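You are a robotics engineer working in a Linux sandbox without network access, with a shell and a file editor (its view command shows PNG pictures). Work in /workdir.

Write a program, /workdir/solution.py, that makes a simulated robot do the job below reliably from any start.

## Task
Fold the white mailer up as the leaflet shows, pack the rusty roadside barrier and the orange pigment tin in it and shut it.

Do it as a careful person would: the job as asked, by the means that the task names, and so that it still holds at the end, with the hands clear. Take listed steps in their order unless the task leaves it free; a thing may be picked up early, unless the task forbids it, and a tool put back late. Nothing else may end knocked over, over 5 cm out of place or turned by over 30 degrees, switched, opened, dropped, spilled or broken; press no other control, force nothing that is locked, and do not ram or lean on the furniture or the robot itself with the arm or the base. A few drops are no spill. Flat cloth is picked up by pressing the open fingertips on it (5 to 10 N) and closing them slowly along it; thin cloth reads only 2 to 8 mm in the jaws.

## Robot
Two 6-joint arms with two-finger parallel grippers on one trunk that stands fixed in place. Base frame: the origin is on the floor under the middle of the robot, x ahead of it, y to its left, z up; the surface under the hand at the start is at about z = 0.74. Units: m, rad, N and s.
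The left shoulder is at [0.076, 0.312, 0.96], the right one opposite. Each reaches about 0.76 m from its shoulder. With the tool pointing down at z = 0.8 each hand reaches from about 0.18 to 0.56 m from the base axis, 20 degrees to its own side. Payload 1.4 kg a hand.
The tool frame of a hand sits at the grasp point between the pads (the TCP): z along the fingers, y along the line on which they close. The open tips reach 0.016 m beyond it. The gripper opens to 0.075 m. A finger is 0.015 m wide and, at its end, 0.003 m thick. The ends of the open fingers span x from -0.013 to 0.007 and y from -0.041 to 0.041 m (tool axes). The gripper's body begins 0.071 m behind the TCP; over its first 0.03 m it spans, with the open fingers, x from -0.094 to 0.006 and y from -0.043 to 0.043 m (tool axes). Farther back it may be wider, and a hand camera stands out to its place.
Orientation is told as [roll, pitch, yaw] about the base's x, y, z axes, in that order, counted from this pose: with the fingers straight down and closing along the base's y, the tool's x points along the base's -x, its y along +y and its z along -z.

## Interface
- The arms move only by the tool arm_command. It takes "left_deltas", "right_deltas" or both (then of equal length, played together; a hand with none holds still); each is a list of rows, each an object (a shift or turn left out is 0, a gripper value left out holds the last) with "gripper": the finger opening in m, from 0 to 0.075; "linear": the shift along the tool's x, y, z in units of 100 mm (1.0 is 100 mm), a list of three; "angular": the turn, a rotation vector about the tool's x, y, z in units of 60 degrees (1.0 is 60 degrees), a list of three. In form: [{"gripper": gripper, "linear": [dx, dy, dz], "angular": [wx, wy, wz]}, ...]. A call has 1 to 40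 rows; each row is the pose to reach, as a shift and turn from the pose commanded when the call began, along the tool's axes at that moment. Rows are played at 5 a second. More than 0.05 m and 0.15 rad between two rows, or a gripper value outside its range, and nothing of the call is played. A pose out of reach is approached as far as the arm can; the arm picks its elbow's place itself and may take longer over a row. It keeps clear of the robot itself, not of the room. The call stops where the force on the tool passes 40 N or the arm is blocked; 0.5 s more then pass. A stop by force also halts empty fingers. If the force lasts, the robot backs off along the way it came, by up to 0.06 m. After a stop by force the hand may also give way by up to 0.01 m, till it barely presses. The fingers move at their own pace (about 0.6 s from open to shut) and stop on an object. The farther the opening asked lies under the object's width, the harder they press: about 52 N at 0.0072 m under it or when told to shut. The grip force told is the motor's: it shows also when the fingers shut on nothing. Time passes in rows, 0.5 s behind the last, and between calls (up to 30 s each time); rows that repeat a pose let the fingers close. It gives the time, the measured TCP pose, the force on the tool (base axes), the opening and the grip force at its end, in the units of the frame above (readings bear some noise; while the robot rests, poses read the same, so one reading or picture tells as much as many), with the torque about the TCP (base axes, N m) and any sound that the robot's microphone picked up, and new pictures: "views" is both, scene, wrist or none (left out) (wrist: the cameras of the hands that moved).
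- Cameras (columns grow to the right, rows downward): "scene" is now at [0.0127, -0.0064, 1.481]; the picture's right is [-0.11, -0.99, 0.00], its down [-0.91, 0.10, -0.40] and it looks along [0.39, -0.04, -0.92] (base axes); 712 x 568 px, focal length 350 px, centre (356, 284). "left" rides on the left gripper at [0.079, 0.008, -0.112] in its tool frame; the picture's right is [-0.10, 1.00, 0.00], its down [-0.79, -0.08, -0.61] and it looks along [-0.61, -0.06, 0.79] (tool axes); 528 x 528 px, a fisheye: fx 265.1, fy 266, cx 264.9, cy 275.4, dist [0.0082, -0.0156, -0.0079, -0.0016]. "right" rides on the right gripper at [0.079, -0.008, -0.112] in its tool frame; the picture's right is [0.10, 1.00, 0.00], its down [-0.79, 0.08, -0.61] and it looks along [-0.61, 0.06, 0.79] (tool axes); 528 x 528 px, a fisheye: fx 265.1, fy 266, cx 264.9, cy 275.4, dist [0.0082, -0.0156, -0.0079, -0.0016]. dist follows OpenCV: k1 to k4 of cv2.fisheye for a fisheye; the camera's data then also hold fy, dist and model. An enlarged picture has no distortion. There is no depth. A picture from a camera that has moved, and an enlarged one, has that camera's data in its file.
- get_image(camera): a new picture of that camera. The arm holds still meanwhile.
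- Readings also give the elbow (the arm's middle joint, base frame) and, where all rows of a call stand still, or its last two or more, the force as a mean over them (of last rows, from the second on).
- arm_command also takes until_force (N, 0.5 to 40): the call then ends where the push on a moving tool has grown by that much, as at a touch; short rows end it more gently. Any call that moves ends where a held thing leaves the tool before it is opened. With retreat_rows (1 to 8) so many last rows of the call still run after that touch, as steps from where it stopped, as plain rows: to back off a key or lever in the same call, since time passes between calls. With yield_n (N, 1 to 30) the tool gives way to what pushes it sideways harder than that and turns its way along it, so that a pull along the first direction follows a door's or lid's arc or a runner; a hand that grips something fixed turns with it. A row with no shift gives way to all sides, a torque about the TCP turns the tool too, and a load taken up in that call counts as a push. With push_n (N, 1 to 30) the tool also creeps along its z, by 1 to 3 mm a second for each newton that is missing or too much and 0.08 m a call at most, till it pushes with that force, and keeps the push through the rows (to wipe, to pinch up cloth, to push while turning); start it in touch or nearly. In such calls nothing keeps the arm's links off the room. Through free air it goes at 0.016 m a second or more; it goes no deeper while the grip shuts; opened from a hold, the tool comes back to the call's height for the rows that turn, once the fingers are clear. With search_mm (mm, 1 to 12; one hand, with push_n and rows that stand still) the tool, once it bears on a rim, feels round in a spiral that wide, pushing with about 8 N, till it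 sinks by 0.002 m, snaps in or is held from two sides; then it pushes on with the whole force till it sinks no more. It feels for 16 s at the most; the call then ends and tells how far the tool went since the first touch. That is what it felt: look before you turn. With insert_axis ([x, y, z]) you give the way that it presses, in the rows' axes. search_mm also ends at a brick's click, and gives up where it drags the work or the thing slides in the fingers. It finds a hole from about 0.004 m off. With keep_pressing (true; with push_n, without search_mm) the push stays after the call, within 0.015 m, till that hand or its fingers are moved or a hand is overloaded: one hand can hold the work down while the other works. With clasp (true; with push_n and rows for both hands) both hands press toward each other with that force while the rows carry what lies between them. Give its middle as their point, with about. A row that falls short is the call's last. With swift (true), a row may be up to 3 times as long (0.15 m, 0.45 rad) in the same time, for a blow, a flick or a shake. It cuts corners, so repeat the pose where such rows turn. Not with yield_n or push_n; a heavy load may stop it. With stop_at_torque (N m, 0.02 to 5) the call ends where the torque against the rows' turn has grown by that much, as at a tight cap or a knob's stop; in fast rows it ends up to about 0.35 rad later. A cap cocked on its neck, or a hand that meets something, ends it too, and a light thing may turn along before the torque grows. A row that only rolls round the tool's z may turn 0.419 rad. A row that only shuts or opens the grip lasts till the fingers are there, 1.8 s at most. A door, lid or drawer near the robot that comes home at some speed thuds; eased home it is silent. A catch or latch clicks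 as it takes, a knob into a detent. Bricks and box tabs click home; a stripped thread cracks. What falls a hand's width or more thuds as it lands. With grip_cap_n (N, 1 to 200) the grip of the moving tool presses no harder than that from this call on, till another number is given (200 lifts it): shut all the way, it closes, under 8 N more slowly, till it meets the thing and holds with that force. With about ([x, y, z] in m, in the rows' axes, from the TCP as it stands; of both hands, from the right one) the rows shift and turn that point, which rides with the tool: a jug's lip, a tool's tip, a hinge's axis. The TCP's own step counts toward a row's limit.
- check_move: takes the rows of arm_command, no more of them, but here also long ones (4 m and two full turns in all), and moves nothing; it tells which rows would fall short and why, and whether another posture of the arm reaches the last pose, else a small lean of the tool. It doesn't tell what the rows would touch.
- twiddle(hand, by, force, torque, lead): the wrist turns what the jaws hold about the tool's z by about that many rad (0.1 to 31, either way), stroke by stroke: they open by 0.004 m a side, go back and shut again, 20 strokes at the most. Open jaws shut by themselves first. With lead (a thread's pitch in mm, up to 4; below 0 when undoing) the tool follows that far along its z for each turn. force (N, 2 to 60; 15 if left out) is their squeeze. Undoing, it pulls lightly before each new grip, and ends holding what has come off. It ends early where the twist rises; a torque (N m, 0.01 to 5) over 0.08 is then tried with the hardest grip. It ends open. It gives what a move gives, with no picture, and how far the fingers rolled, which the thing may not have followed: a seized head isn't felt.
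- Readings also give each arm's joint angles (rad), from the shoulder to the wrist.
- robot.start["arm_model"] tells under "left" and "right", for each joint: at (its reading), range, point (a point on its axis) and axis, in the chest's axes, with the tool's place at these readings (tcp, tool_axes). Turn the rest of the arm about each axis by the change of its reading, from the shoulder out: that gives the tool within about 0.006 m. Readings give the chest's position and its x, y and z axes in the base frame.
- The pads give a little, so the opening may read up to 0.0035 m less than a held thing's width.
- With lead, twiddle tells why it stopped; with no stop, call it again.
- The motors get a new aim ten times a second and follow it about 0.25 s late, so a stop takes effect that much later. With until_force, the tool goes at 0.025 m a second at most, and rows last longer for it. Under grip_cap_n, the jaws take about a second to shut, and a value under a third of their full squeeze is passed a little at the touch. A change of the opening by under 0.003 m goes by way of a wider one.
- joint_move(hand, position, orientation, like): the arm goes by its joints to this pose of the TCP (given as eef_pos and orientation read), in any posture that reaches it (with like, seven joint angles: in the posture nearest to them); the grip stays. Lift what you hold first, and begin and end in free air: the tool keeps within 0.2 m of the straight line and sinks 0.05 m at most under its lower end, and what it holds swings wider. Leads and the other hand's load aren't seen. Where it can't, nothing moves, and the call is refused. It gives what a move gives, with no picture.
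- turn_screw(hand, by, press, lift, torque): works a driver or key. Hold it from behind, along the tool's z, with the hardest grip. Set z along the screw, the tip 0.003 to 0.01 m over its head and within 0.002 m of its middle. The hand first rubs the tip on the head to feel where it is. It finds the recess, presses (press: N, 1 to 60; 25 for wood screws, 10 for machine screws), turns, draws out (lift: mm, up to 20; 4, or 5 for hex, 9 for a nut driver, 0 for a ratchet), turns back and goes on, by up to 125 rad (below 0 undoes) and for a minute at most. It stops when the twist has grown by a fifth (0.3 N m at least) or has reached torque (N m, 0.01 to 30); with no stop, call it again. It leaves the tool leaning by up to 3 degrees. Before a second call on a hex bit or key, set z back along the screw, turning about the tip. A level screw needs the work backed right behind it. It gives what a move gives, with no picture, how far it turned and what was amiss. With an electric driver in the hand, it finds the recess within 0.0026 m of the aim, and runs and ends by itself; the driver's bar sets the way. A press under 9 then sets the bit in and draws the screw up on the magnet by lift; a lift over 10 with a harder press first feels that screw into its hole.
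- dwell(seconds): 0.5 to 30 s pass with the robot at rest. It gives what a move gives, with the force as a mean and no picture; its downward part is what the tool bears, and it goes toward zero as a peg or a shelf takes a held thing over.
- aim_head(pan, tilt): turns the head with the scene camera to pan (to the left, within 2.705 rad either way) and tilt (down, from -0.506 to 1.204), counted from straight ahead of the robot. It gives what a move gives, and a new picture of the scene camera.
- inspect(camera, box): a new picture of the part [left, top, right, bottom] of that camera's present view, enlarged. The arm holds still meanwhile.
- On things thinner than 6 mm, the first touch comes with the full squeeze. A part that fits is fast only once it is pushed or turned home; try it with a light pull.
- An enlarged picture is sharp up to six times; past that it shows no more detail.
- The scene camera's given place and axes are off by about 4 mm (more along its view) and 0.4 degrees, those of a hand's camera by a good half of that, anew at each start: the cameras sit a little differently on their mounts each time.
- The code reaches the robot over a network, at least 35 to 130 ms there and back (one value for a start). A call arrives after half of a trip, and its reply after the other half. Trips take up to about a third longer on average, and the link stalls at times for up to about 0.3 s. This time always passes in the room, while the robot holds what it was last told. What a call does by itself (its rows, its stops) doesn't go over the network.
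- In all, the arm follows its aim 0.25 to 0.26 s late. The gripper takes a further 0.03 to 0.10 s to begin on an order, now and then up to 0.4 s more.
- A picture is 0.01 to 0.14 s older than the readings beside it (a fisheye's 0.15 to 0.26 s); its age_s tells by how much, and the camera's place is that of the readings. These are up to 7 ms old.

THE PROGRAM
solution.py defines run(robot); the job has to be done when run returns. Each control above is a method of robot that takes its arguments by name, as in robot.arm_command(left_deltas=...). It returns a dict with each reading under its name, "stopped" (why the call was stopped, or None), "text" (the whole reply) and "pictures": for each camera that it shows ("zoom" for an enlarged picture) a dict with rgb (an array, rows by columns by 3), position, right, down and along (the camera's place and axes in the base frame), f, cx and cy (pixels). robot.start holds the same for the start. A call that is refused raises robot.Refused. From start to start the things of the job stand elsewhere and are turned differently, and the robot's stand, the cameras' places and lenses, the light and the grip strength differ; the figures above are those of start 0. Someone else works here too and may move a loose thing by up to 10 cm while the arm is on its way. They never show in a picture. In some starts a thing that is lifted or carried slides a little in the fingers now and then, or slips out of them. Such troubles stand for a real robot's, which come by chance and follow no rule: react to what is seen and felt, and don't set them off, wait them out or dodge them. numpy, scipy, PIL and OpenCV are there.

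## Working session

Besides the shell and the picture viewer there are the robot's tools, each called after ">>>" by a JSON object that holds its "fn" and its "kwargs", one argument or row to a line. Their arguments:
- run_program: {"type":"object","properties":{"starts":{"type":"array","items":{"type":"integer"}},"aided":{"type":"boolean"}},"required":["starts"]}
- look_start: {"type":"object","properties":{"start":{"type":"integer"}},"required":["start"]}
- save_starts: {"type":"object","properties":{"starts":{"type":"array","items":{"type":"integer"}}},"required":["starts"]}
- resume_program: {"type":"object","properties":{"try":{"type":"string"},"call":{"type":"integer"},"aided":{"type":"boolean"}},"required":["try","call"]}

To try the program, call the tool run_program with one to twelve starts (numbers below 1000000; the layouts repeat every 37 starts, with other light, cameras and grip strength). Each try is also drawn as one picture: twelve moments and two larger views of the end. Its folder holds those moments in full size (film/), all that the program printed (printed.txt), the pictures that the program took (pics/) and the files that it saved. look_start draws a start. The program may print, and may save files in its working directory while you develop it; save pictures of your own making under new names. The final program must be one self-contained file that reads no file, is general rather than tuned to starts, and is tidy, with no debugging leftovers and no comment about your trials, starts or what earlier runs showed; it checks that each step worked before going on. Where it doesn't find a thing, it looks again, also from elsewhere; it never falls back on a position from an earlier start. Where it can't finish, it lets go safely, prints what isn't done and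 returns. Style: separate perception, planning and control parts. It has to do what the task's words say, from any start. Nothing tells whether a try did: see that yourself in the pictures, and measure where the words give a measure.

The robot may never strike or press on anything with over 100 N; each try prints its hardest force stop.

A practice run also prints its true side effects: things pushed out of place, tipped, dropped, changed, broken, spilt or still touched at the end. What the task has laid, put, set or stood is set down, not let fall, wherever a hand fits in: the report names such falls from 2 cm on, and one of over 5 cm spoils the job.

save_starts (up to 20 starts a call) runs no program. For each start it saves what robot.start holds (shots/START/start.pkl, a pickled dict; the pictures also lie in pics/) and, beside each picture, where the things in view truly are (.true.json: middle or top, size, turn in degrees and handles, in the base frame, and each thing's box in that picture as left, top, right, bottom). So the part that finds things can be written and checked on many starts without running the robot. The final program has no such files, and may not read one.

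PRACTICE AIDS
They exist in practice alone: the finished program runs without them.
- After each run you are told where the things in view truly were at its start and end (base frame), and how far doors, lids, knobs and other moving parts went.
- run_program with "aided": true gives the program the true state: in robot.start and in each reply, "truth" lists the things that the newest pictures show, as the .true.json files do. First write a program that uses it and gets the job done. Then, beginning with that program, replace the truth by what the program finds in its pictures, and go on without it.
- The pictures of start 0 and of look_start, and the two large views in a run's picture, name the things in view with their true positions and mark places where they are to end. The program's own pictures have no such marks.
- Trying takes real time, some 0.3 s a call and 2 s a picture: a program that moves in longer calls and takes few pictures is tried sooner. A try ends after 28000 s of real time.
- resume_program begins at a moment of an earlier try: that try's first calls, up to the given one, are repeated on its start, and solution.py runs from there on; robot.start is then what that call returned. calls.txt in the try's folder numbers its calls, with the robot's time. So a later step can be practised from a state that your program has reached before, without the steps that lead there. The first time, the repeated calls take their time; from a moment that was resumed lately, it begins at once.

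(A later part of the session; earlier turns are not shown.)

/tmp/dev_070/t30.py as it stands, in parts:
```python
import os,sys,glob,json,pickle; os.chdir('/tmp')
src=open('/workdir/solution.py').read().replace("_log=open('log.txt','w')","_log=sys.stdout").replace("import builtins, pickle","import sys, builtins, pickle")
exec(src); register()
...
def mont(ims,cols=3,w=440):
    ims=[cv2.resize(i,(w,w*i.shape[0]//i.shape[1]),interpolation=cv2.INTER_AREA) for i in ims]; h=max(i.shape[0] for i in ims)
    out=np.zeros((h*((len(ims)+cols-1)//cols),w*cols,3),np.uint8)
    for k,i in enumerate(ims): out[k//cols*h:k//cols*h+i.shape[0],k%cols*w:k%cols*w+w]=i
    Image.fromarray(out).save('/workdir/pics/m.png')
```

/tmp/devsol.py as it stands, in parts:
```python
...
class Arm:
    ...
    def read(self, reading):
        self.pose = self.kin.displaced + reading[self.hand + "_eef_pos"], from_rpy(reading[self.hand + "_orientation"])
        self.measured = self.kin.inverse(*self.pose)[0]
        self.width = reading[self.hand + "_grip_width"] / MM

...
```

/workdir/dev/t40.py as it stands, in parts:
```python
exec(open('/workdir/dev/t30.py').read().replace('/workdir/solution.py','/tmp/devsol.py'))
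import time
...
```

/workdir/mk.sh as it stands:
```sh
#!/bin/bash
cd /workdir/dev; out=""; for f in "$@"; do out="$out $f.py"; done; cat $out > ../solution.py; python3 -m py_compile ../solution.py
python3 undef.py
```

```bash
cd /workdir; grep -n "def track" -A32 dev/eyes.py; grep -n "def merit" -A8 dev/*.py; grep -n "def latched" -A8 dev/model.py; grep -n "def locked" -A5 dev/model.py;  grep -n "def sprung_back" -A5 dev/*.py; grep -n "def fit_mailer" -A60 dev/vision.py; grep -n "LOOSE\b.*=" dev/*.py | head -3; grep -n "def find_mailer" -A45 dev/*.py | cut -d- -f3-
```

```text
122:    def track(self, mailer, views, unsure, pose_spread=ON_TABLE):
123-        """The mailer as these views show it, and for each panel how many points of its edges agree and should show.
124-
125-        unsure gives for some creases the angles between which they are searched; a side that fits badly is searched anew.
126-        """
127-        locked, cameras = mailer.locked(), [(v.position, v.R, v.hub) for v in views]
128-        shown = np.array([name not in locked or name.split()[-1] not in ("ear", "inner") for name in INDEX])
129-        angle_spread = np.where(mailer.angles != 0, 0.06, 0.01)
130-        angle_spread[[INDEX[name] for name in (*locked, "left top", "right top")]] = 0.012
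131-        angle_spread[INDEX["floor"]] = 0.2 * mailer.tipped
132-        mailer = mailer.folded({**locked, "floor": mailer["floor"] * mailer.tipped})
133-
134-        def fit(state, spans, *options):
135-            for view, camera in zip(views, cameras):
136-                view.position, view.R, view.hub = camera
137-            angle_spread[[INDEX[name] for name in spans]] = 0.06
138-            return fit_mailer(state, views, pose_spread, angle_spread, *options)
139-        unsure = {name: span for name, span in unsure.items() if name not in locked}
140-        loose = CARRIED_BY[:, [INDEX[name] for name in unsure]].any(1)
141-        rough = fit_mailer(mailer, views, pose_spread, angle_spread / 2, shown & ~loose)[0]
142-        best = fit(search_creases(rough, views, unsure), unsure, shown, CLOSE)
143-        for wall, inner in ((side + " wall", side + " inner") for side in HANDS):
144-            mailer, agreed, expected = best
145-            side = CARRIED_BY[:, INDEX[wall]]
146-            if wall not in locked and mailer[wall] > 10 and agreed[side].sum() < 0.7 * expected[side].sum() - 8:
147-                spans = {wall: (0, 66), inner: (25, 95)}
148-                best = max(best, fit(search_creases(mailer, views, spans), spans, shown, CLOSE), key=merit)
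149-        return best
dev/eyes.py:9:def merit(fit):
dev/eyes.py-10-    return fit[1].sum() - 0.45 * fit[2].sum()
dev/eyes.py-11-
dev/eyes.py-12-
dev/eyes.py-13-def camera_pose(kin, q, errors, seat):
dev/eyes.py-14-    """Where a hand camera is at these read angles.
dev/eyes.py-15-
dev/eyes.py-16-    The errors are the joints' offsets, the mount's shift and turn, and the shift of the whole arm.
dev/eyes.py-17-    """
137:    def latched(self, side):
138-        return self[side + " wall"] > 80 and self[side + " top"] > 70
139-
140-    def locked(self):
141-        """The creases that a side holds fast once it is rolled in, with their angles."""
142-        angles = {}
143-        for side in filter(self.latched, HANDS):
144-            angles.update({name: 90 for name in INDEX if name.startswith(side) and "wing" not in name}, front=86, back=87)
145-        return angles
140:    def locked(self):
141-        """The creases that a side holds fast once it is rolled in, with their angles."""
142-        angles = {}
143-        for side in filter(self.latched, HANDS):
144-            angles.update({name: 90 for name in INDEX if name.startswith(side) and "wing" not in name}, front=86, back=87)
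145-        return angles
dev/model.py:178:def sprung_back(folded):
dev/model.py-179-    """The angle at which a crease comes to rest after it was folded so far."""
dev/model.py-180-    return max(0.0, 0.6 * (folded - 16))
dev/model.py-181-
dev/model.py-182-
dev/model.py-183-def crease_moment(name, rest, angle):
158:def fit_mailer(mailer, views, pose_spread, angle_spread, counted=None, reaches=(30, 20, 12, 8, 5, 3, 3)):
159-    """Moves the mailer, its creases and the cameras, each within its spread, till the outlines agree.
160-
161-    Gives the mailer, and for each panel how many points of its edges agree and how many should show.
162-    """
163-    count = 6 + len(PANELS)
164-    spread = np.concatenate([pose_spread, angle_spread] + [v.spread for v in views]) + 1e-7
165-    moved = np.zeros(len(spread))
166-    for reach in reaches:
167-        hinges = np.array([R @ p.pivot + t for p, (R, t) in zip(PANELS, mailer.frames)])
168-        axes = np.array([R @ p.axis for p, (R, t) in zip(PANELS, mailer.frames)])
169-        rows, offsets, owners, expected = [], [], [], np.zeros(len(PANELS))
170-        for k, view in enumerate(views):
171-            panel, place, pixel, normal = outline_in(view, mailer.frames, counted)
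172-            if not len(panel):
173-                continue
174-            expected += np.bincount(panel, minlength=len(PANELS))
175-            offset, found = find_edges(view, pixel, normal, reach)
176-            panel, place, pixel, normal, offset = (v[found] for v in (panel, place, pixel, normal, offset))
177-            pull = np.stack([np.sum((view.project(place + d * 1e-4) - pixel) * normal, 1) for d in np.eye(3)], 1) * 1e4
178-            J = np.zeros((len(panel), len(spread)))
179-            J[:, :6] = np.hstack([pull, np.cross(place - mailer.origin, pull)])
180-            J[:, 6:count] = np.sum(np.cross(axes, place[:, None] - hinges) * pull[:, None], 2) * CARRIED_BY[panel]
181-            J[:, count + 6 * k:count + 6 * k + 6] = -np.hstack([pull, np.cross(place - view.hub, pull)])
182-            rows.append(J * spread)
183-            offsets.append(offset)
184-            owners.append(panel)
185-        if not rows:
186-            return mailer, expected, expected
187-        J, offset, panel = np.vstack(rows), np.concatenate(offsets), np.concatenate(owners)
188-        step = np.zeros(len(spread))
189-        noise = 1.0 + reach / 3
190-        for scale in reach * np.array([1.0, 0.5, 0.3, 0.2, 0.2]):
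191-            weight = 1 / (1 + ((offset - J @ step) / scale) ** 2) / noise ** 2
192-            step = np.linalg.solve(J.T @ (J * weight[:, None]) + np.eye(len(spread)), J.T @ (weight * offset) - moved)
193-        moved += step
194-        miss = np.abs(offset - J @ step)
195-        step = step * spread
196-        mailer = Mailer(mailer.origin + step[:3], cv2.Rodrigues(step[3:6])[0] @ mailer.R, mailer.angles + step[6:count])
197-        for k, view in enumerate(views):
198-            view.nudge(step[count + 6 * k:count + 6 * k + 6])
199-    return mailer, np.bincount(panel[miss < 1.5], minlength=len(PANELS)), expected
200-
201-
202-def find_fingertip(view, guess):
203-    """The pixel of a dark fingertip's end before a bright ground."""
204-    fine = 6
205-    grid = np.stack(np.meshgrid(np.arange(-20, 20, 1 / fine), np.arange(-16, 24, 1 / fine)), -1)
206-    patch = view.sample(view.rgb[..., 0].astype(np.float32), guess + grid)
207-    level = (np.percentile(patch, 3) + np.median(patch[:10 * fine])) / 2
208-    labels = cv2.connectedComponents((patch < level).astype(np.uint8))[1]
209-    if not labels[-1].any():
210-        return None
211-    rows, columns = np.nonzero(labels == np.bincount(labels[-1][labels[-1] > 0]).argmax())
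212-    end = rows < rows.min() + 4 * fine
213-    if rows.min() == 0 or not 10 < end.sum() / fine ** 2 < 36:
214-        return None
215-    return guess + [columns[end].mean() / fine - 20, rows.min() / fine - 16]
216-
217-
218-def mount_error(view, p, R, opening):
dev/eyes.py:4:LOOSE = np.array([0.015, 0.015, 0.0, 0.0, 0.0, 0.08])
dev/t32.py:13:            fit=J.eyes.track(guess,[J.eyes.corrected(zm)],unsure,LOOSE); f=fit[0]
dev/t40.py:16:            fit=J.eyes.track(guess,[zm],unsure,LOOSE); f=fit[0]
dev/survey.py:51:def find_mailer(view, wood, mailer, count=1, within=1.0, turned_by=180):
    """Places, so near to its last one, at which a mailer of this shape is pale where the wood round it is not."""
    cell, half, tip = 0.005, 90, {"floor": mailer["floor"]}
    top = Overhead(view, (0.1, -0.35), (0.75, 0.65), cell)
    frame = Overhead(view, mailer.origin[:2] - half * cell, mailer.origin[:2] + (half + 0.5) * cell, cell)
    light, _, blue = top.tones(wood)
    pale = np.clip(np.minimum((blue - 0.06) / 0.08, (light + blue + 0.45) / 0.15), 0, 1)
    pale = np.pad(np.where(top.seen & (light > -0.9), 2 * pale - 1, 0), half).astype(np.float32)
    found, too_far = [], np.linalg.norm(top.xy - mailer.origin[:2], axis=2) > within
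    for yaw in mailer.yaw + np.arange(-turned_by, turned_by, 4):
        shape = covered_by(mailer.laid(*mailer.origin[:2], yaw).folded(tip), view, frame, 0).astype(np.float32)
        ring = cv2.dilate(shape, np.ones((9, 9))) - shape
        match = cv2.matchTemplate(pale, shape / shape.sum() - ring / ring.sum(), cv2.TM_CCORR) / 2 - too_far
        found.append((match.max(), *top.xy.reshape(-1, 2)[match.argmax()], yaw))
    found = np.array(found)
    peaks = found[(found[:, 0] >= np.roll(found[:, 0], 1)) & (found[:, 0] >= np.roll(found[:, 0], -1))]
    return [mailer.laid(*pose).folded(tip) for score, *pose in sorted(peaks.tolist(), reverse=True)[:count] if score > 0.35]


def leaflet_at(x, y, yaw, width=0.43):
    """The leaning board whose foot ends here on the left."""
    lean = np.radians(26)
    centre = np.r_[x, y, TABLE] + rot(UP, yaw) @ rot((0, 1, 0), lean) @ [0.06, -width / 2, 0.15]
    return Block(centre, (0.124, width, 0.31), yaw, lean)


def find_leaflet(top, wood, table, covered):
    """The board that stands at the back of the table, from the line of its foot."""
    near, far, right, left = table
    light, _, blue = top.tones(wood)
    x, y = np.moveaxis(top.xy, -1, 0)
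    pale = (blue > 0.12) & (light > 0) & ~covered & (x > near) & (x < far - 0.03) & (y > right) & (y < left)
    boards = blobs(pale, 3, 9)
    if not boards or boards[0].sum() * top.cell ** 2 < 0.015:
        return None
    columns = np.flatnonzero(boards[0].any(0))
    foot = top.xy[boards[0].argmax(0)[columns], columns]
    on_line = np.abs(foot[:, 0] - np.median(foot[:, 0])) < 0.04
    for within in (0.02, 0.01, 0.006):
        line = np.polyfit(foot[on_line, 1], foot[on_line, 0], 1)
        on_line = np.abs(foot[:, 0] - np.polyval(line, foot[:, 1])) < within
    end = foot[on_line, 1].max() + 0.005
    yaw = -np.arctan(line[0])
    return leaflet_at(np.polyval(line, end), end, yaw)
```

```bash
cd /workdir; for s in 29 30; do echo == $s; cat runs/070_start$s/printed.txt | tail -12; ls runs/070_start$s/pics | grep png | sed -n '395,455p' | tr '\n' ' '; echo; done; sed -n '368,402p' runs/070_start29/calls.txt | cut -c1-110
```

```text
== 29
Done: find the things.
Done: learn the errors of arms and cameras.
Done: set the goods aside.
Done: raise the edges of the blank.
Done: fold the back wall and its ears.
Done: fold the front wall and its ears.
Looking again, as the mailer doesn't look as expected.
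Stopped: the mailer isn't to be seen. Not done: roll the right side in; roll the left side in; pack the barrier and the tin; fold the wings of the lid; shut the lid.

== 30
Done: find the things.
Done: learn the errors of arms and cameras.
Done: set the goods aside.
Done: raise the edges of the blank.
Done: fold the back wall and its ears.
Done: fold the front wall and its ears.
Looking again, as the mailer doesn't look as expected.
Stopped: the mailer isn't to be seen. Not done: roll the right side in; roll the left side in; pack the barrier and the tin; fold the wings of the lid; shut the lid.

368 900.2 s arm_command
369 901.2 s arm_command
370 903.5 s arm_command
371 905.3 s arm_command
372 906.7 s arm_command
373 907.7 s arm_command
374 911.5 s arm_command
375 913.1 s arm_command
376 915.0 s arm_command
377 915.1 s get_image
378 915.2 s inspect
379 932.5 s arm_command
380 932.6 s get_image
381 932.8 s inspect
382 938.8 s arm_command
383 940.2 s arm_command
384 941.3 s arm_command
385 942.7 s arm_command
386 944.7 s arm_command
387 950.9 s arm_command
388 951.7 s arm_command
389 956.0 s arm_command
390 957.1 s aim_head
391 957.5 s inspect
392 964.0 s inspect
393 971.6 s inspect
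394 973.7 s inspect
395 975.9 s inspect
396 978.3 s inspect
397 980.3 s inspect
398 982.2 s inspect
399 984.4 s inspect
400 986.5 s inspect
401 989.7 s aim_head
402 990.1 s inspect
```

```bash
cd /workdir; for s in 29 30; do echo == $s; ls runs/070_start$s/pics | grep png | wc -l;  ls runs/070_start$s/pics | grep png | tail -92 | head -32| tr '\n' ' '; echo; done; sed -n '335,390p' runs/070_start29/calls.txt | cut -c1-110 | tr '\n' ';'; echo; sed -n '310,364p' runs/070_start30/calls.txt | cut -c1-110| tr '\n' ';'; sed -n 60,123p dev/skills.py; cat runs/070_start29/pics/441_zoom.json; ls runs/070_start29
```

```text
== 29
202
359_zoom.png 364_left.png 365_zoom.png 367_left.png 368_zoom.png 372_right.png 373_zoom.png 378_right.png 379_zoom.png 383_left.png 384_zoom.png 389_left.png 390_zoom.png 392_right.png 393_zoom.png 426_right.png 427_zoom.png 429_left.png 430_zoom.png 440_scene.png 441_zoom.png 442_zoom.png 443_zoom.png 444_zoom.png 445_zoom.png 446_zoom.png 447_zoom.png 448_zoom.png 449_zoom.png 450_zoom.png 451_scene.png 452_zoom.png 
== 30
196
324_zoom.png 330_left.png 331_zoom.png 334_left.png 335_zoom.png 338_right.png 339_zoom.png 344_right.png 345_zoom.png 351_left.png 352_zoom.png 356_left.png 357_zoom.png 359_right.png 360_zoom.png 394_right.png 395_zoom.png 398_left.png 399_zoom.png 407_scene.png 408_zoom.png 409_zoom.png 410_zoom.png 411_zoom.png 412_zoom.png 413_zoom.png 414_zoom.png 415_zoom.png 416_zoom.png 417_zoom.png 418_scene.png 419_zoom.png 
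335 839.9 s arm_command;336 839.9 s get_image;337 840.1 s inspect;338 843.5 s arm_command;339 844.5 s arm_command;340 850.9 s arm_command;341 851.0 s get_image;342 851.2 s inspect;343 858.5 s arm_command;344 858.6 s get_image;345 858.7 s inspect;346 861.3 s arm_command;347 864.3 s arm_command;348 866.1 s arm_command;349 869.2 s arm_command;350 870.6 s arm_command;351 871.6 s arm_command;352 872.9 s arm_command;353 873.8 s arm_command;354 874.9 s arm_command;355 876.1 s arm_command;356 877.9 s arm_command;357 879.7 s arm_command;358 881.1 s arm_command;359 882.6 s arm_command;360 886.1 s arm_command;361 887.5 s arm_command;362 888.7 s arm_command;363 891.5 s arm_command;364 893.4 s arm_command;365 894.6 s arm_command;366 895.6 s arm_command;367 899.0 s arm_command;368 900.2 s arm_command;369 901.2 s arm_command;370 903.5 s arm_command;371 905.3 s arm_command;372 906.7 s arm_command;373 907.7 s arm_command;374 911.5 s arm_command;375 913.1 s arm_command;376 915.0 s arm_command;377 915.1 s get_image;378 915.2 s inspect;379 932.5 s arm_command;380 932.6 s get_image;381 932.8 s inspect;382 938.8 s arm_command;383 940.2 s arm_command;384 941.3 s arm_command;385 942.7 s arm_command;386 944.7 s arm_command;387 950.9 s arm_command;388 951.7 s arm_command;389 956.0 s arm_command;390 957.1 s aim_head;
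310 835.0 s arm_command;311 836.0 s arm_command;312 841.8 s arm_command;313 841.9 s get_image;314 842.0 s inspect;315 849.8 s arm_command;316 849.9 s get_image;317 850.0 s inspect;318 854.6 s arm_command;319 857.6 s arm_command;320 859.6 s arm_command;321 862.6 s arm_command;322 864.4 s arm_command;323 865.3 s arm_command;324 867.1 s arm_command;325 868.5 s arm_command;326 869.8 s arm_command;327 871.0 s arm_command;328 873.1 s arm_command;329 875.0 s arm_command;330 876.9 s arm_command;331 878.3 s arm_command;332 879.4 s arm_command;333 882.8 s arm_command;334 884.5 s arm_command;335 886.2 s arm_command;336 889.0 s arm_command;337 890.9 s arm_command;338 892.1 s arm_command;339 893.1 s arm_command;340 896.5 s arm_command;341 898.2 s arm_command;342 899.4 s arm_command;343 901.7 s arm_command;344 903.5 s arm_command;345 905.0 s arm_command;346 906.0 s arm_command;347 909.8 s arm_command;348 911.4 s arm_command;349 913.2 s arm_command;350 913.3 s get_image;351 913.5 s inspect;352 928.8 s arm_command;353 928.9 s get_image;354 929.0 s inspect;355 935.1 s arm_command;356 936.5 s arm_command;357 938.5 s arm_command;358 943.4 s arm_command;359 945.0 s arm_command;360 951.0 s arm_command;361 951.8 s arm_command;362 952.9 s aim_head;363 953.3 s inspect;364 958.1 s inspect;            if beside is None and cost >= 100:
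                break
            beside = self.planner.swept(hold.hand, hold(mailer)["stay"][:1])
        return min(tried, key=lambda pair: pair[0])

    def pin(self, hold):
        stroke = self.approach(hold)
        landed = self.hands.follow(hold.hand, stroke["hover"] + stroke["land"])
        self.holding, self.mailer = (hold.hand, stroke["leave"]), self.mailer.upright
        if not landed or (stroke["hover"][0].opening > 0 and self.hands[hold.hand].width < 1):
            raise Astray(f"the hand has no hold on {hold.move.what}")

    def prop(self, hold):
        """Takes this hold; gives what is left of its stroke as it fits the place that the mailer has come to."""
        before, stroke = self.mailer, self.take(hold)
        self.holding, self.mailer = (hold.hand, stroke["lower"]), stroke["lead"][-1].mailer
        self.look(hold.hand)
        place = self.mailer.pose
        stroke = hold(before.laid(*place) if self.room.mailer_gaps(before, place) > 0.006 else before, place=place)
        self.holding = hold.hand, stroke["lower"]
        return stroke

    def flatten(self, plan):
        hand, stroke = plan.hand, self.approach(plan)
        self.hands.follow(hand, stroke["reach"] + stroke["lead"][:1])
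        self.hands.squeeze(hand, 0)
        self.hands.follow(hand, stroke["lead"][1:])
        for steps in stroke["press"], *[stroke["press"][-2:0:-1] + stroke["press"][2:]] * 2:
            self.hands.follow(hand, steps)
            self.hands.dwell(2)
        for steps in stroke["ease"][:2], stroke["ease"][2:]:
            self.hands.follow(hand, steps)
        self.hands.follow(hand, stroke["leave"])
        self.mailer = stroke["leave"][-1].mailer

    def seat(self, hand, stroke):
        """Works a roll's tabs into their slots, and tells whether they clicked.

        Squeezing levers the roll's top over the ears, pressing creases it; either sticks while the other lasts.
        SEATING gives the opening for each press on the tabs, and None for a press that creases.
        """
        hands, clicks = self.hands, self.hands.clicks
        for part in ("down", "close"):
            hands.insist(hand, stroke[part], grip_cap_n=25)
        for opening in SEATING:
            width = hands.squeeze(hand, 5, 8 if opening else 25)
            if width > 11:
                width = hands.squeeze(hand, 5, 25)
            if width < 5.5 or hands[hand].lag() > 0.025:
                break
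            heard, steps = hands.clicks > clicks, stroke["crease"]
            if opening and not heard and width < 12:
                steps = stroke["seat"]
                for step in steps:
                    step.opening = opening
            hands.squeeze(hand, steps[0].opening, 25)
            hands.insist(hand, steps)
            hands.squeeze(hand, 5, 25)
            hands.squeeze(hand, 13, 25)
            if heard:
                break
            hands.insist(hand, stroke["ease"])
        return hands.clicks > clicks

{"position": [0.0141, 0.0001, 1.4818], "right": [0.0013, -1.0, 0.0], "down": [-0.9132, -0.0011, -0.4075], "along": [0.4075, 0.0005, -0.9132], "f": 1002.3, "cx": 561.3, "cy": 489.3, "age_s": 0.042}calls.txt
film
film.png
pics
printed.txt
solution.py
```

```bash
cd /workdir; cat > dev/t41.py <<'E'
exec(open('/workdir/dev/t30.py').read().replace('/workdir/solution.py','/tmp/devsol.py'))
ims=[]
for run,names in (('29',['426_right','427_zoom','430_zoom','441_zoom']),('30',['394_right','395_zoom','399_zoom','408_zoom'])):
    ims+=[np.array(Image.open(f'/workdir/runs/070_start{run}/pics/{n}.png').convert('RGB')) for n in names]
mont(ims,4,480)
E
python3 dev/t41.py; grep -n "def roll" -B0 -A3 dev/strokes.py | head; sed -n 1,58p dev/skills.py; sed -n 60,121p dev/eyes.py; grep -n "def search_creases" -A25 dev/*.py | cut -d- -f3-
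```

```text
143:def roll_stroke(mailer, side, along, pitch, tilt, press=27.0):
144-    """Pushes a side wall up and its inner wall over with one fingertip, while the other comes to back the wall.
145-
146-    Then the hand slides straight down till its body bears on the roll, and presses the tabs into their slots.


SEATING = (None, 9.7, 9.3, None, 10.1, 9.5, 9.0, None, 9.7, 9.3, None)


class Skills(Workplace):
    """The strokes as the hands play them."""

    def pinch(self, plan, name):
        hand, stroke, rest = plan.hand, self.approach(plan), self.mailer[name]
        self.hands.follow(hand, stroke["hover"])
        self.hands.settle(hand)
        self.hands.follow(hand, stroke["land"])
        stroke = plan(self.mailer, held=self.hands.squeeze(hand, 40, 12))
        self.hands.anchor(hand, stroke["tip"][0])
        for step in stroke["tip"]:
            step.opening = 40
        self.hands.follow(hand, stroke["tip"])
        self.hands.follow(hand, stroke["leave"], grip_cap_n=200)
        self.mailer = stroke["leave"][-1].mailer
        self.look(hand, unsure={name: (rest - 3, self.mailer[name] + 30)})
        if self.mailer[name] < rest + 3:
            raise Astray(f"the {name} slipped from the fingertips")

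    def take(self, plan):
        """Grips a panel and leads it; gives the stroke."""
        hand, stroke = plan.hand, self.approach(plan)
        self.hands.follow(hand, stroke["reach"] + stroke["lead"][:1])
        width = self.hands.squeeze(hand, 0)
        if not 1 < width < 4.5:
            raise Astray(f"the fingers missed {plan.move.what}")
        self.hands.follow(hand, stroke["lead"][1:])
        return stroke

    def bend(self, plan, *names):
        """Leads a panel in a grip, lets go and looks at these creases; one that is eased back first gets time to set."""
        before, stroke = self.mailer, self.take(plan)
        if "ease" in stroke:
            self.hands.dwell(20)
            self.hands.follow(plan.hand, stroke["ease"])
        self.hands.follow(plan.hand, stroke["leave"])
        self.mailer = stroke["leave"][-1].mailer
        self.look(plan.hand, unsure={name: (min(before[name], self.mailer[name] - 25), self.mailer[name] + 15) for name in names})

    def plan_hold(self, mailer, held, hold_move, *moves):
        """Plans the other hand's hold, which brings the mailer into the held state, so that it leaves room for these moves.

        Gives the whole cost and the plan for the hold.
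        """
        tried, beside = [], None
        while len(tried) < 4 and all(cost > 12 for cost, _ in tried):
            state, steps, cost = held, [], 0.0
            for move in moves:
                plan = self.plan(move, mailer=state, beside=beside)
                steps, cost = steps + steps_of(plan(state)), cost + plan.cost
                state = steps[-1].mailer
            hold = self.plan(hold_move(other(plan.hand), [step.mailer for step in steps[4:-3:3]]), mailer=mailer,
                             beside=self.planner.swept(plan.hand, steps))
        return self.mask_arms(view)

    def wrist(self, hand):
        return self.placed(hand, *self.raw(hand))

    def corrected(self, picture):
        view = View(picture)
        view.nudge(self.head_error)
        view.spread = np.array([0.0015, 0.0015, 0.0015, 0.0015, 0.0015, 0.002])
        return self.mask_arms(view)

    def scene(self, pan=None, tilt=None):
        reply = self.robot.get_image(camera="scene") if pan is None else self.robot.aim_head(pan=pan, tilt=tilt)
        self.head = self.corrected(reply["pictures"]["scene"])
        return self.head

    def close_up(self, points, margin=15):
        """The part of the scene camera's view round these points, enlarged."""
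        pixels = self.head.project(points)
        size = np.array(self.head.rgb.shape[1::-1])
        half = min(((np.ptp(pixels, axis=0) + 2 * margin) / size).max(), 1.0) * size / 2
        centre = np.clip((pixels.min(0) + pixels.max(0)) / 2, half, size - half)
        box = np.round(np.r_[centre - half, centre + half]).astype(int).tolist()
        return self.corrected(self.robot.inspect(camera="scene", box=box)["pictures"]["zoom"])

    def learn_mount(self, hand, view, q):
        arm = self.hands[hand]
        error = mount_error(view, *arm.kin.forward(q)[:2], arm.width * MM)
        if error is not None:
            self.errors[hand][6:9] = error
        return error

    def sight(self, hand, view, q, mailer):
        """The read angles and where a hand camera truly is, or None if it doesn't show the mailer well."""
        self.placed(hand, view, q).spread = np.array([0.012, 0.012, 0.01, 0.06, 0.06, 0.06])
        _, agreed, expected = fit_mailer(mailer, [view], np.zeros(6), CUT_AT_START, reaches=(36, 30, 20, 12, 8, 5, 3, 3))
        return (q, view.position, view.R) if agreed.sum() > max(90, 0.6 * expected.sum()) else None

    def calibrate(self, hand, sights, mount):
        """Finds the errors of an arm and its camera that explain these sights."""
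        arm, seat = self.hands[hand], self.seats[hand]
        prior, to_tcp = np.r_[np.zeros(6), mount, np.zeros(6)], -seat[1].T @ seat[0]
        spread = np.r_[[0.015] * 3, [0.08] * 3, 0.0006, 0.0006, 0.002, [0.005] * 3, 0.018, 0.009, 0.006]

        def misses(errors):
            rows = [(errors - prior) / spread]
            for q, position, R in sights:
                p_model, R_model = camera_pose(arm.kin, q, errors, seat)
                rows += [(p_model - position + (R_model - R) @ to_tcp) / 0.0012, rotvec(R_model @ R.T) / 0.006]
            return np.concatenate(rows)
        errors = self.errors[hand] = least_squares(misses, prior, loss="soft_l1", x_scale=0.01).x
        arm.correct(errors[:6].copy(), errors[12:].copy())

    def calibrate_head(self, mailer):
        view = self.close_up(rim_of(mailer))
        position, R = view.position, view.R
        view.spread = np.array([0.004, 0.004, 0.006, 0.007, 0.007, 0.007])
        _, agreed, expected = fit_mailer(mailer, [view], np.zeros(6), CUT_AT_START)
        if agreed.sum() > 0.5 * expected.sum():
            turn = view.R @ R.T @ cv2.Rodrigues(self.head_error[3:])[0]
            self.head_error = np.r_[self.head_error[:3] + view.position - position, rotvec(turn)]

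dev/vision.py:234:def search_creases(mailer, views, spans):
    """The mailer with each of these creases at the angle within its span at which the views agree best."""
    names, beam = sorted(spans, key=INDEX.get), [(0.0, mailer)]
    for i, name in enumerate(names):
        carried, later = CARRIED_BY[:, INDEX[name]], CARRIED_BY[:, [INDEX[each] for each in names[i + 1:]]].any(1)
        angles, peaks = np.arange(spans[name][0], spans[name][1] + 1, 1.5), []
        for score, state in beam:
            scores = [score + agreement(state.folded({name: a}), views, carried & ~later) - abs(a - mailer[name]) / 15
                      for a in angles]
            peaks += [(scores[k], state.folded({name: angles[k]})) for k in range(len(angles))
                      if scores[k] == max(scores[max(k - 2, 0):k + 3])]
        beam = sorted(peaks, key=lambda peak: -peak[0])[:4 if (carried & later).any() else 1]
    return beam[0][1]
```

View /workdir/pics/m.png

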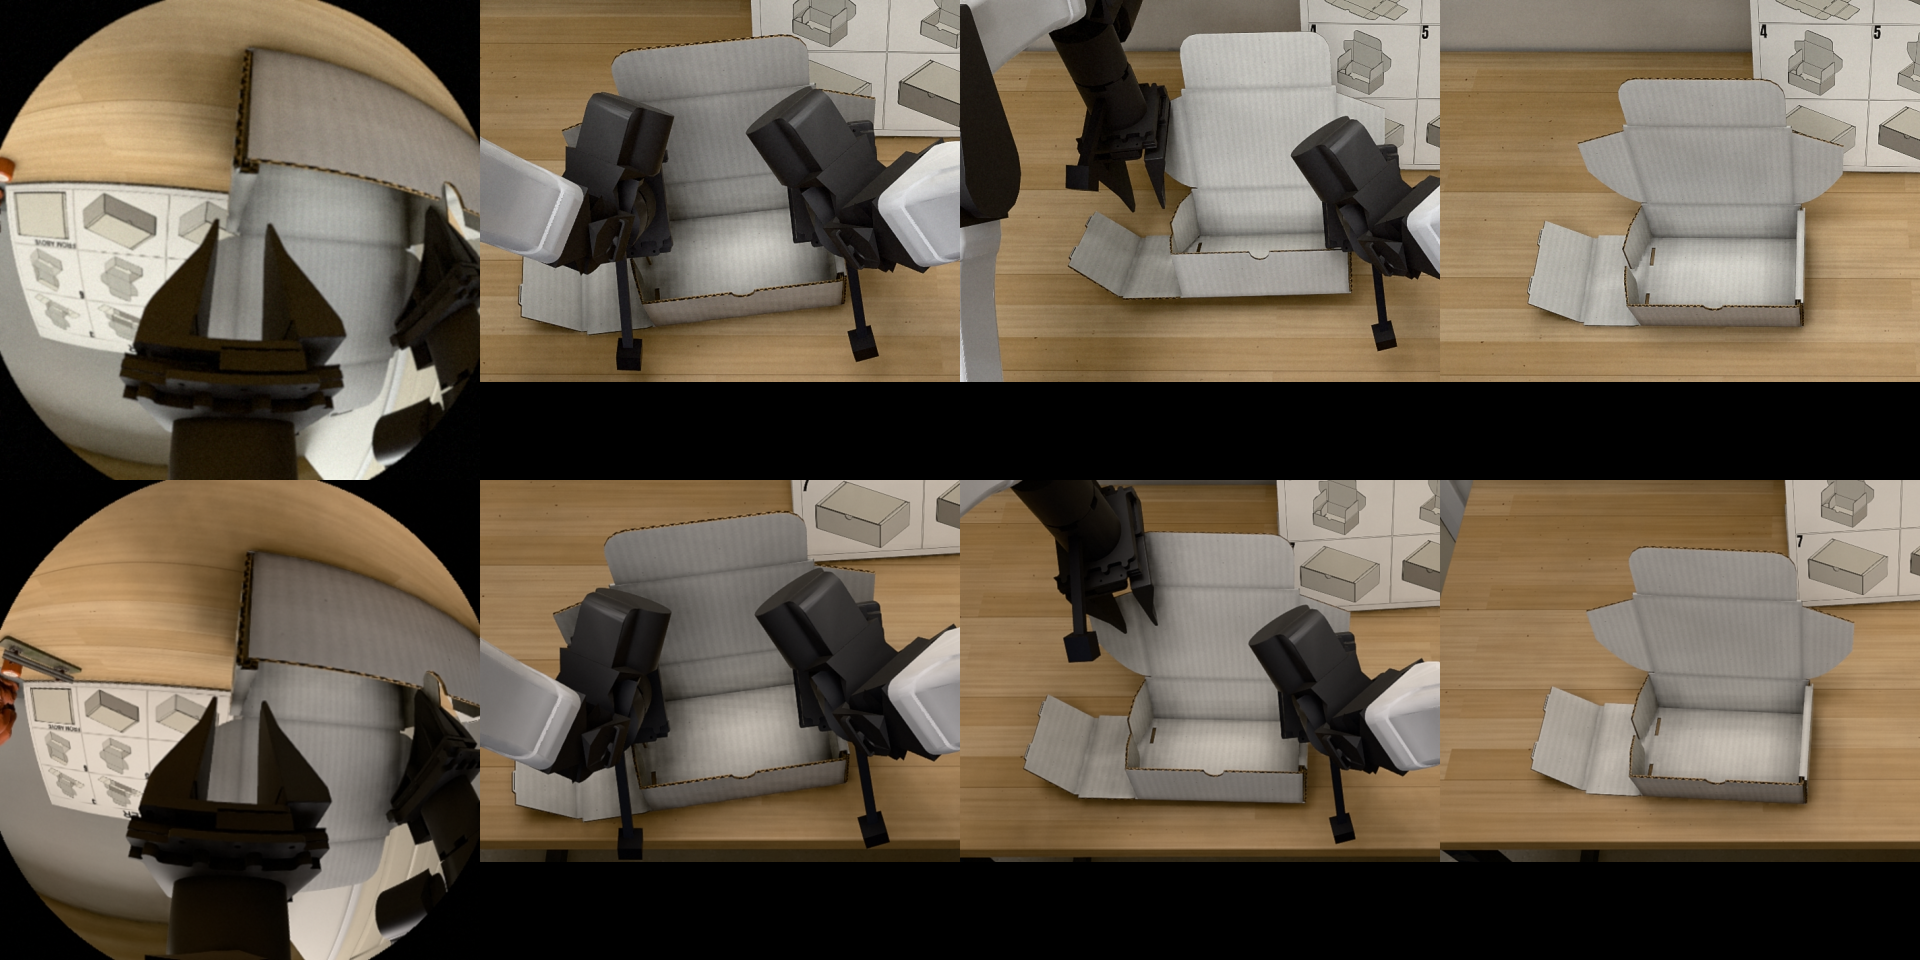

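```bash
cd /workdir; ls runs/069_start23 | tr '\n' ' ' | cut -c1-900; echo; cat dev/e29.py 2>/dev/null | head -70; for r in 069_start20 069_start21 069_start44 068_start46 068_start7 067_start16 067_start7; do echo == $r; grep -v -E "^(plan|look|  )" runs/$r/printed.txt | tail -8 | cut -c1-200; done
```

```text
calls.txt cp_aside.pkl cp_cal.pkl cp_edges.pkl cp_end.pkl cp_ends.pkl cp_front.pkl cp_left.pkl cp_pack.pkl cp_right.pkl cp_shut.pkl cp_sur.pkl cp_wings.pkl film film.png log.txt look039.pkl look042.pkl look052.pkl look055.pkl look065.pkl look068.pkl look074.pkl look077.pkl look088.pkl look093.pkl look100.pkl look109.pkl look114.pkl look121.pkl look127.pkl look130.pkl look141.pkl look147.pkl look154.pkl look160.pkl look163.pkl look173.pkl look178.pkl look185.pkl look191.pkl look195.pkl look205.pkl look208.pkl look218.pkl look222.pkl look232.pkl look235.pkl look245.pkl look248.pkl look258.pkl look261.pkl look271.pkl look274.pkl look280.pkl look283.pkl look293.pkl look296.pkl look306.pkl look309.pkl look315.pkl look319.pkl look325.pkl look328.pkl look334.pkl look337.pkl look345.pkl look348.pkl look354.pkl look358.pkl look362.pkl look377.pkl look381.pkl look385.pkl look400.pkl look404.pkl lo

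EACH=False; RECOVER=14; LIMIT=4000
def goods(J):
    print('  ',{k:(b.centre.round(3).tolist(),round(np.degrees(b.yaw))) for k,b in J.room.blocks.items() if k in GOODS},[(np.round(TR[k]['centre'],3).tolist(),TR[k]['yaw'],TR[k].get('tilt')) for k in ('rusty roadside barrier','orange pigment tin') if k in TR])
def nth(i): return lambda J:J.steps()[i][1]()
STAGES=[('sur',sur),('cal',cal),('aside',lambda J:(J.clear_table(),goods(J)))]+[(n,nth(i)) for i,n in enumerate('edges ends front right left pack wings shut'.split(),3)]+[('end',goods)]
def run(robot):
    stages(robot,Job,STAGES)
== 069_start20
== 069_start21
== 069_start44
== 068_start46
== 068_start7
== 067_start16
== 067_start7
```

```bash
cd /workdir; grep -n "def look\|look.*pkl\|def find_again" -A12 dev/dbg*.py dev/common*.py 2>/dev/null | head -70; cat mkd.sh; for r in 069_start20 069_start21 069_start44 069_start23; do echo == $r; tail -14 runs/$r/log.txt | cut -c1-260; done; nproc
```

```text
dev/dbg.py:60:        pickle.dump((m,[{**v.__dict__,'tones':None} for v in views],aa,{k:TR[k] for k in TR if SPY.fresh[k]>=SPY.n-2}),open(f'look{SPY.n:03}.pkl','wb'))
dev/dbg.py-61-        r=m2,ag,ex=track(s,m,views,*aa); ims=[overlay(v,m2) for v in views]; H=max(i.shape[0] for i in ims)
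dev/dbg.py-62-        Image.fromarray(np.hstack([np.pad(i,((0,H-i.shape[0]),(0,0),(0,0))) for i in ims])).save(f'ov{SPY.n:03}.jpg',quality=88)
dev/dbg.py-63-        print(f"  [{SPY.n}] look {ag.sum():.0f}/{ex.sum():.0f}",est_line(m2),'|',diff_line(m2))
dev/dbg.py-64-        return r
dev/dbg.py-65-    Eyes.track=track2
dev/dbg.py-66-    play=Hands.play
dev/dbg.py-67-    def play2(s,hand,rows,**o):
dev/dbg.py-68-        ok=play(s,hand,rows,**o); f=sys._getframe(1); names=[]
dev/dbg.py-69-        while f and f.f_code.co_name not in Skills.__dict__ and f.f_code.co_name not in ('let_go','withdraw','go'): names.append(f.f_code.co_name); f=f.f_back
dev/dbg.py-70-        if f and f.f_code.co_name!='go' and 'settle' not in names:
dev/dbg.py-71-            line=linecache.getline(f.f_code.co_filename,f.f_lineno); k=re.search(r'(?:stroke|prop)\["(\w+)"\]',line)
dev/dbg.py-72-            tag=f.f_code.co_name+':'+(f'sq{rows[-1][2]:.0f}' if 'squeeze' in names else k[1] if k else '')
./mk.sh core model vision survey plan strokes moves ctrl eyes work skills job dbg "$@"
== 069_start20
                                ~~~~~~~~~~~~~~~^^
  File "solution.py", line 2608, in <lambda>
    ("roll the right side in", lambda: self.fold_side("right")),
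                                       ~~~~~~~~~~~~~~^^^^^^^^^
  File "solution.py", line 2586, in fold_side
    self.roll_in(side)
    ~~~~~~~~~~~~^^^^^^
  File "solution.py", line 2520, in roll_in
    self.achieve(f"the {wall} doesn't lock", lambda: self.mailer.latched(side), roll_propped if first else roll_clamped, 5)
    ~~~~~~~~~~~~^^^^^^^^^^^^^^^^^^^^^^^^^^^^^^^^^^^^^^^^^^^^^^^^^^^^^^^^^^^^^^^^^^^^^^^^^^^^^^^^^^^^^^^^^^^^^^^^^^^^^^^^^^^
  File "solution.py", line 2337, in achieve
    raise Stuck(what)
sol.Stuck: the right wall doesn't lock

== 069_start21
                                ~~~~~~~~~~~~~~~^^
  File "solution.py", line 2608, in <lambda>
    ("roll the right side in", lambda: self.fold_side("right")),
                                       ~~~~~~~~~~~~~~^^^^^^^^^
  File "solution.py", line 2586, in fold_side
    self.roll_in(side)
    ~~~~~~~~~~~~^^^^^^
  File "solution.py", line 2520, in roll_in
    self.achieve(f"the {wall} doesn't lock", lambda: self.mailer.latched(side), roll_propped if first else roll_clamped, 5)
    ~~~~~~~~~~~~^^^^^^^^^^^^^^^^^^^^^^^^^^^^^^^^^^^^^^^^^^^^^^^^^^^^^^^^^^^^^^^^^^^^^^^^^^^^^^^^^^^^^^^^^^^^^^^^^^^^^^^^^^^
  File "solution.py", line 2337, in achieve
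    raise Stuck(what)
sol.Stuck: the right wall doesn't lock

== 069_start44
                                ~~~~~~~~~~~~~~~^^
  File "solution.py", line 2608, in <lambda>
    ("roll the right side in", lambda: self.fold_side("right")),
                                       ~~~~~~~~~~~~~~^^^^^^^^^
  File "solution.py", line 2586, in fold_side
    self.roll_in(side)
    ~~~~~~~~~~~~^^^^^^
  File "solution.py", line 2520, in roll_in
    self.achieve(f"the {wall} doesn't lock", lambda: self.mailer.latched(side), roll_propped if first else roll_clamped, 5)
    ~~~~~~~~~~~~^^^^^^^^^^^^^^^^^^^^^^^^^^^^^^^^^^^^^^^^^^^^^^^^^^^^^^^^^^^^^^^^^^^^^^^^^^^^^^^^^^^^^^^^^^^^^^^^^^^^^^^^^^^
  File "solution.py", line 2337, in achieve
    raise Stuck(what)
sol.Stuck: the right wall doesn't lock

== 069_start23
  [711] look 121/223 front=87 back=86 lid=60 flap=80 Lfe=90 Lbe=90 Lwall=90 Ltop=90 Linner=90 Lwing=88 Rfe=90 Rbe=90 Rwall=89 Rtop=90 Rinner=90 Rwing=88 @387,15,-97 | true: lid=93 flap=85 379,12,-97
  [711] look 111/249 front=87 back=87 lid=27 flap=83 Lfe=90 Lbe=90 Lwall=90 Ltop=90 Linner=90 Lwing=91 Rfe=90 Rbe=90 Rwall=90 Rtop=90 Rinner=90 Rwing=91 @386,14,-97 | true: lid=93 379,12,-97
  plan(1) the lid L 0.0 x=-2 out=86 lean_x=0 lean_y=-0 roll=62
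  [715] look 148/175 front=87 back=86 lid=87 flap=90 Lfe=90 Lbe=90 Lwall=90 Ltop=90 Linner=90 Lwing=89 Rfe=90 Rbe=90 Rwall=90 Rtop=90 Rinner=90 Rwing=88 @386,12,-97 | true: lid=93 flap=85 379,12,-97
  [717] close:lead L tip[-2, -21, 78] err[0, -1, -1] w=0.0 F[-1, 0, 2] |  @379,12,-97
  [718] close:close L tip[-3, -22, 69] err[-1, -2, -2] w=0.0 F[-5, -5, 0] | lid=96 flap=83 @379,12,-97
  [719] close:leave L tip[-2, -20, 140] err[0, 0, 2] w=0.0 F[-1, 0, -2] |  @379,12,-97
  [722] look 145/186 front=87 back=86 lid=84 flap=90 Lfe=90 Lbe=90 Lwall=90 Ltop=90 Linner=90 Lwing=89 Rfe=90 Rbe=90 Rwall=90 Rtop=90 Rinner=90 Rwing=88 @386,12,-97 | true: lid=96 flap=83 379,12,-97
  [722] look 161/231 front=87 back=86 lid=53 flap=51 Lfe=90 Lbe=90 Lwall=90 Ltop=90 Linner=90 Lwing=89 Rfe=90 Rbe=90 Rwall=90 Rtop=90 Rinner=90 Rwing=88 @386,13,-97 | true: lid=96 flap=83 379,12,-97
  [722] look 111/193 front=87 back=87 lid=21 flap=101 Lfe=90 Lbe=90 Lwall=89 Ltop=90 Linner=90 Lwing=92 Rfe=90 Rbe=90 Rwall=90 Rtop=90 Rinner=90 Rwing=88 @387,12,-97 | true: lid=96 flap=83 379,12,-97
== shut call 723 t=1801 real=3646 cpu=292
>> end
   {} [([0.404, 0.006, 0.755], -98.0, 0), ([0.361, 0.036, 0.752], 168.0, 0)]
== end call 723 t=1801 real=3646 cpu=292
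2
```

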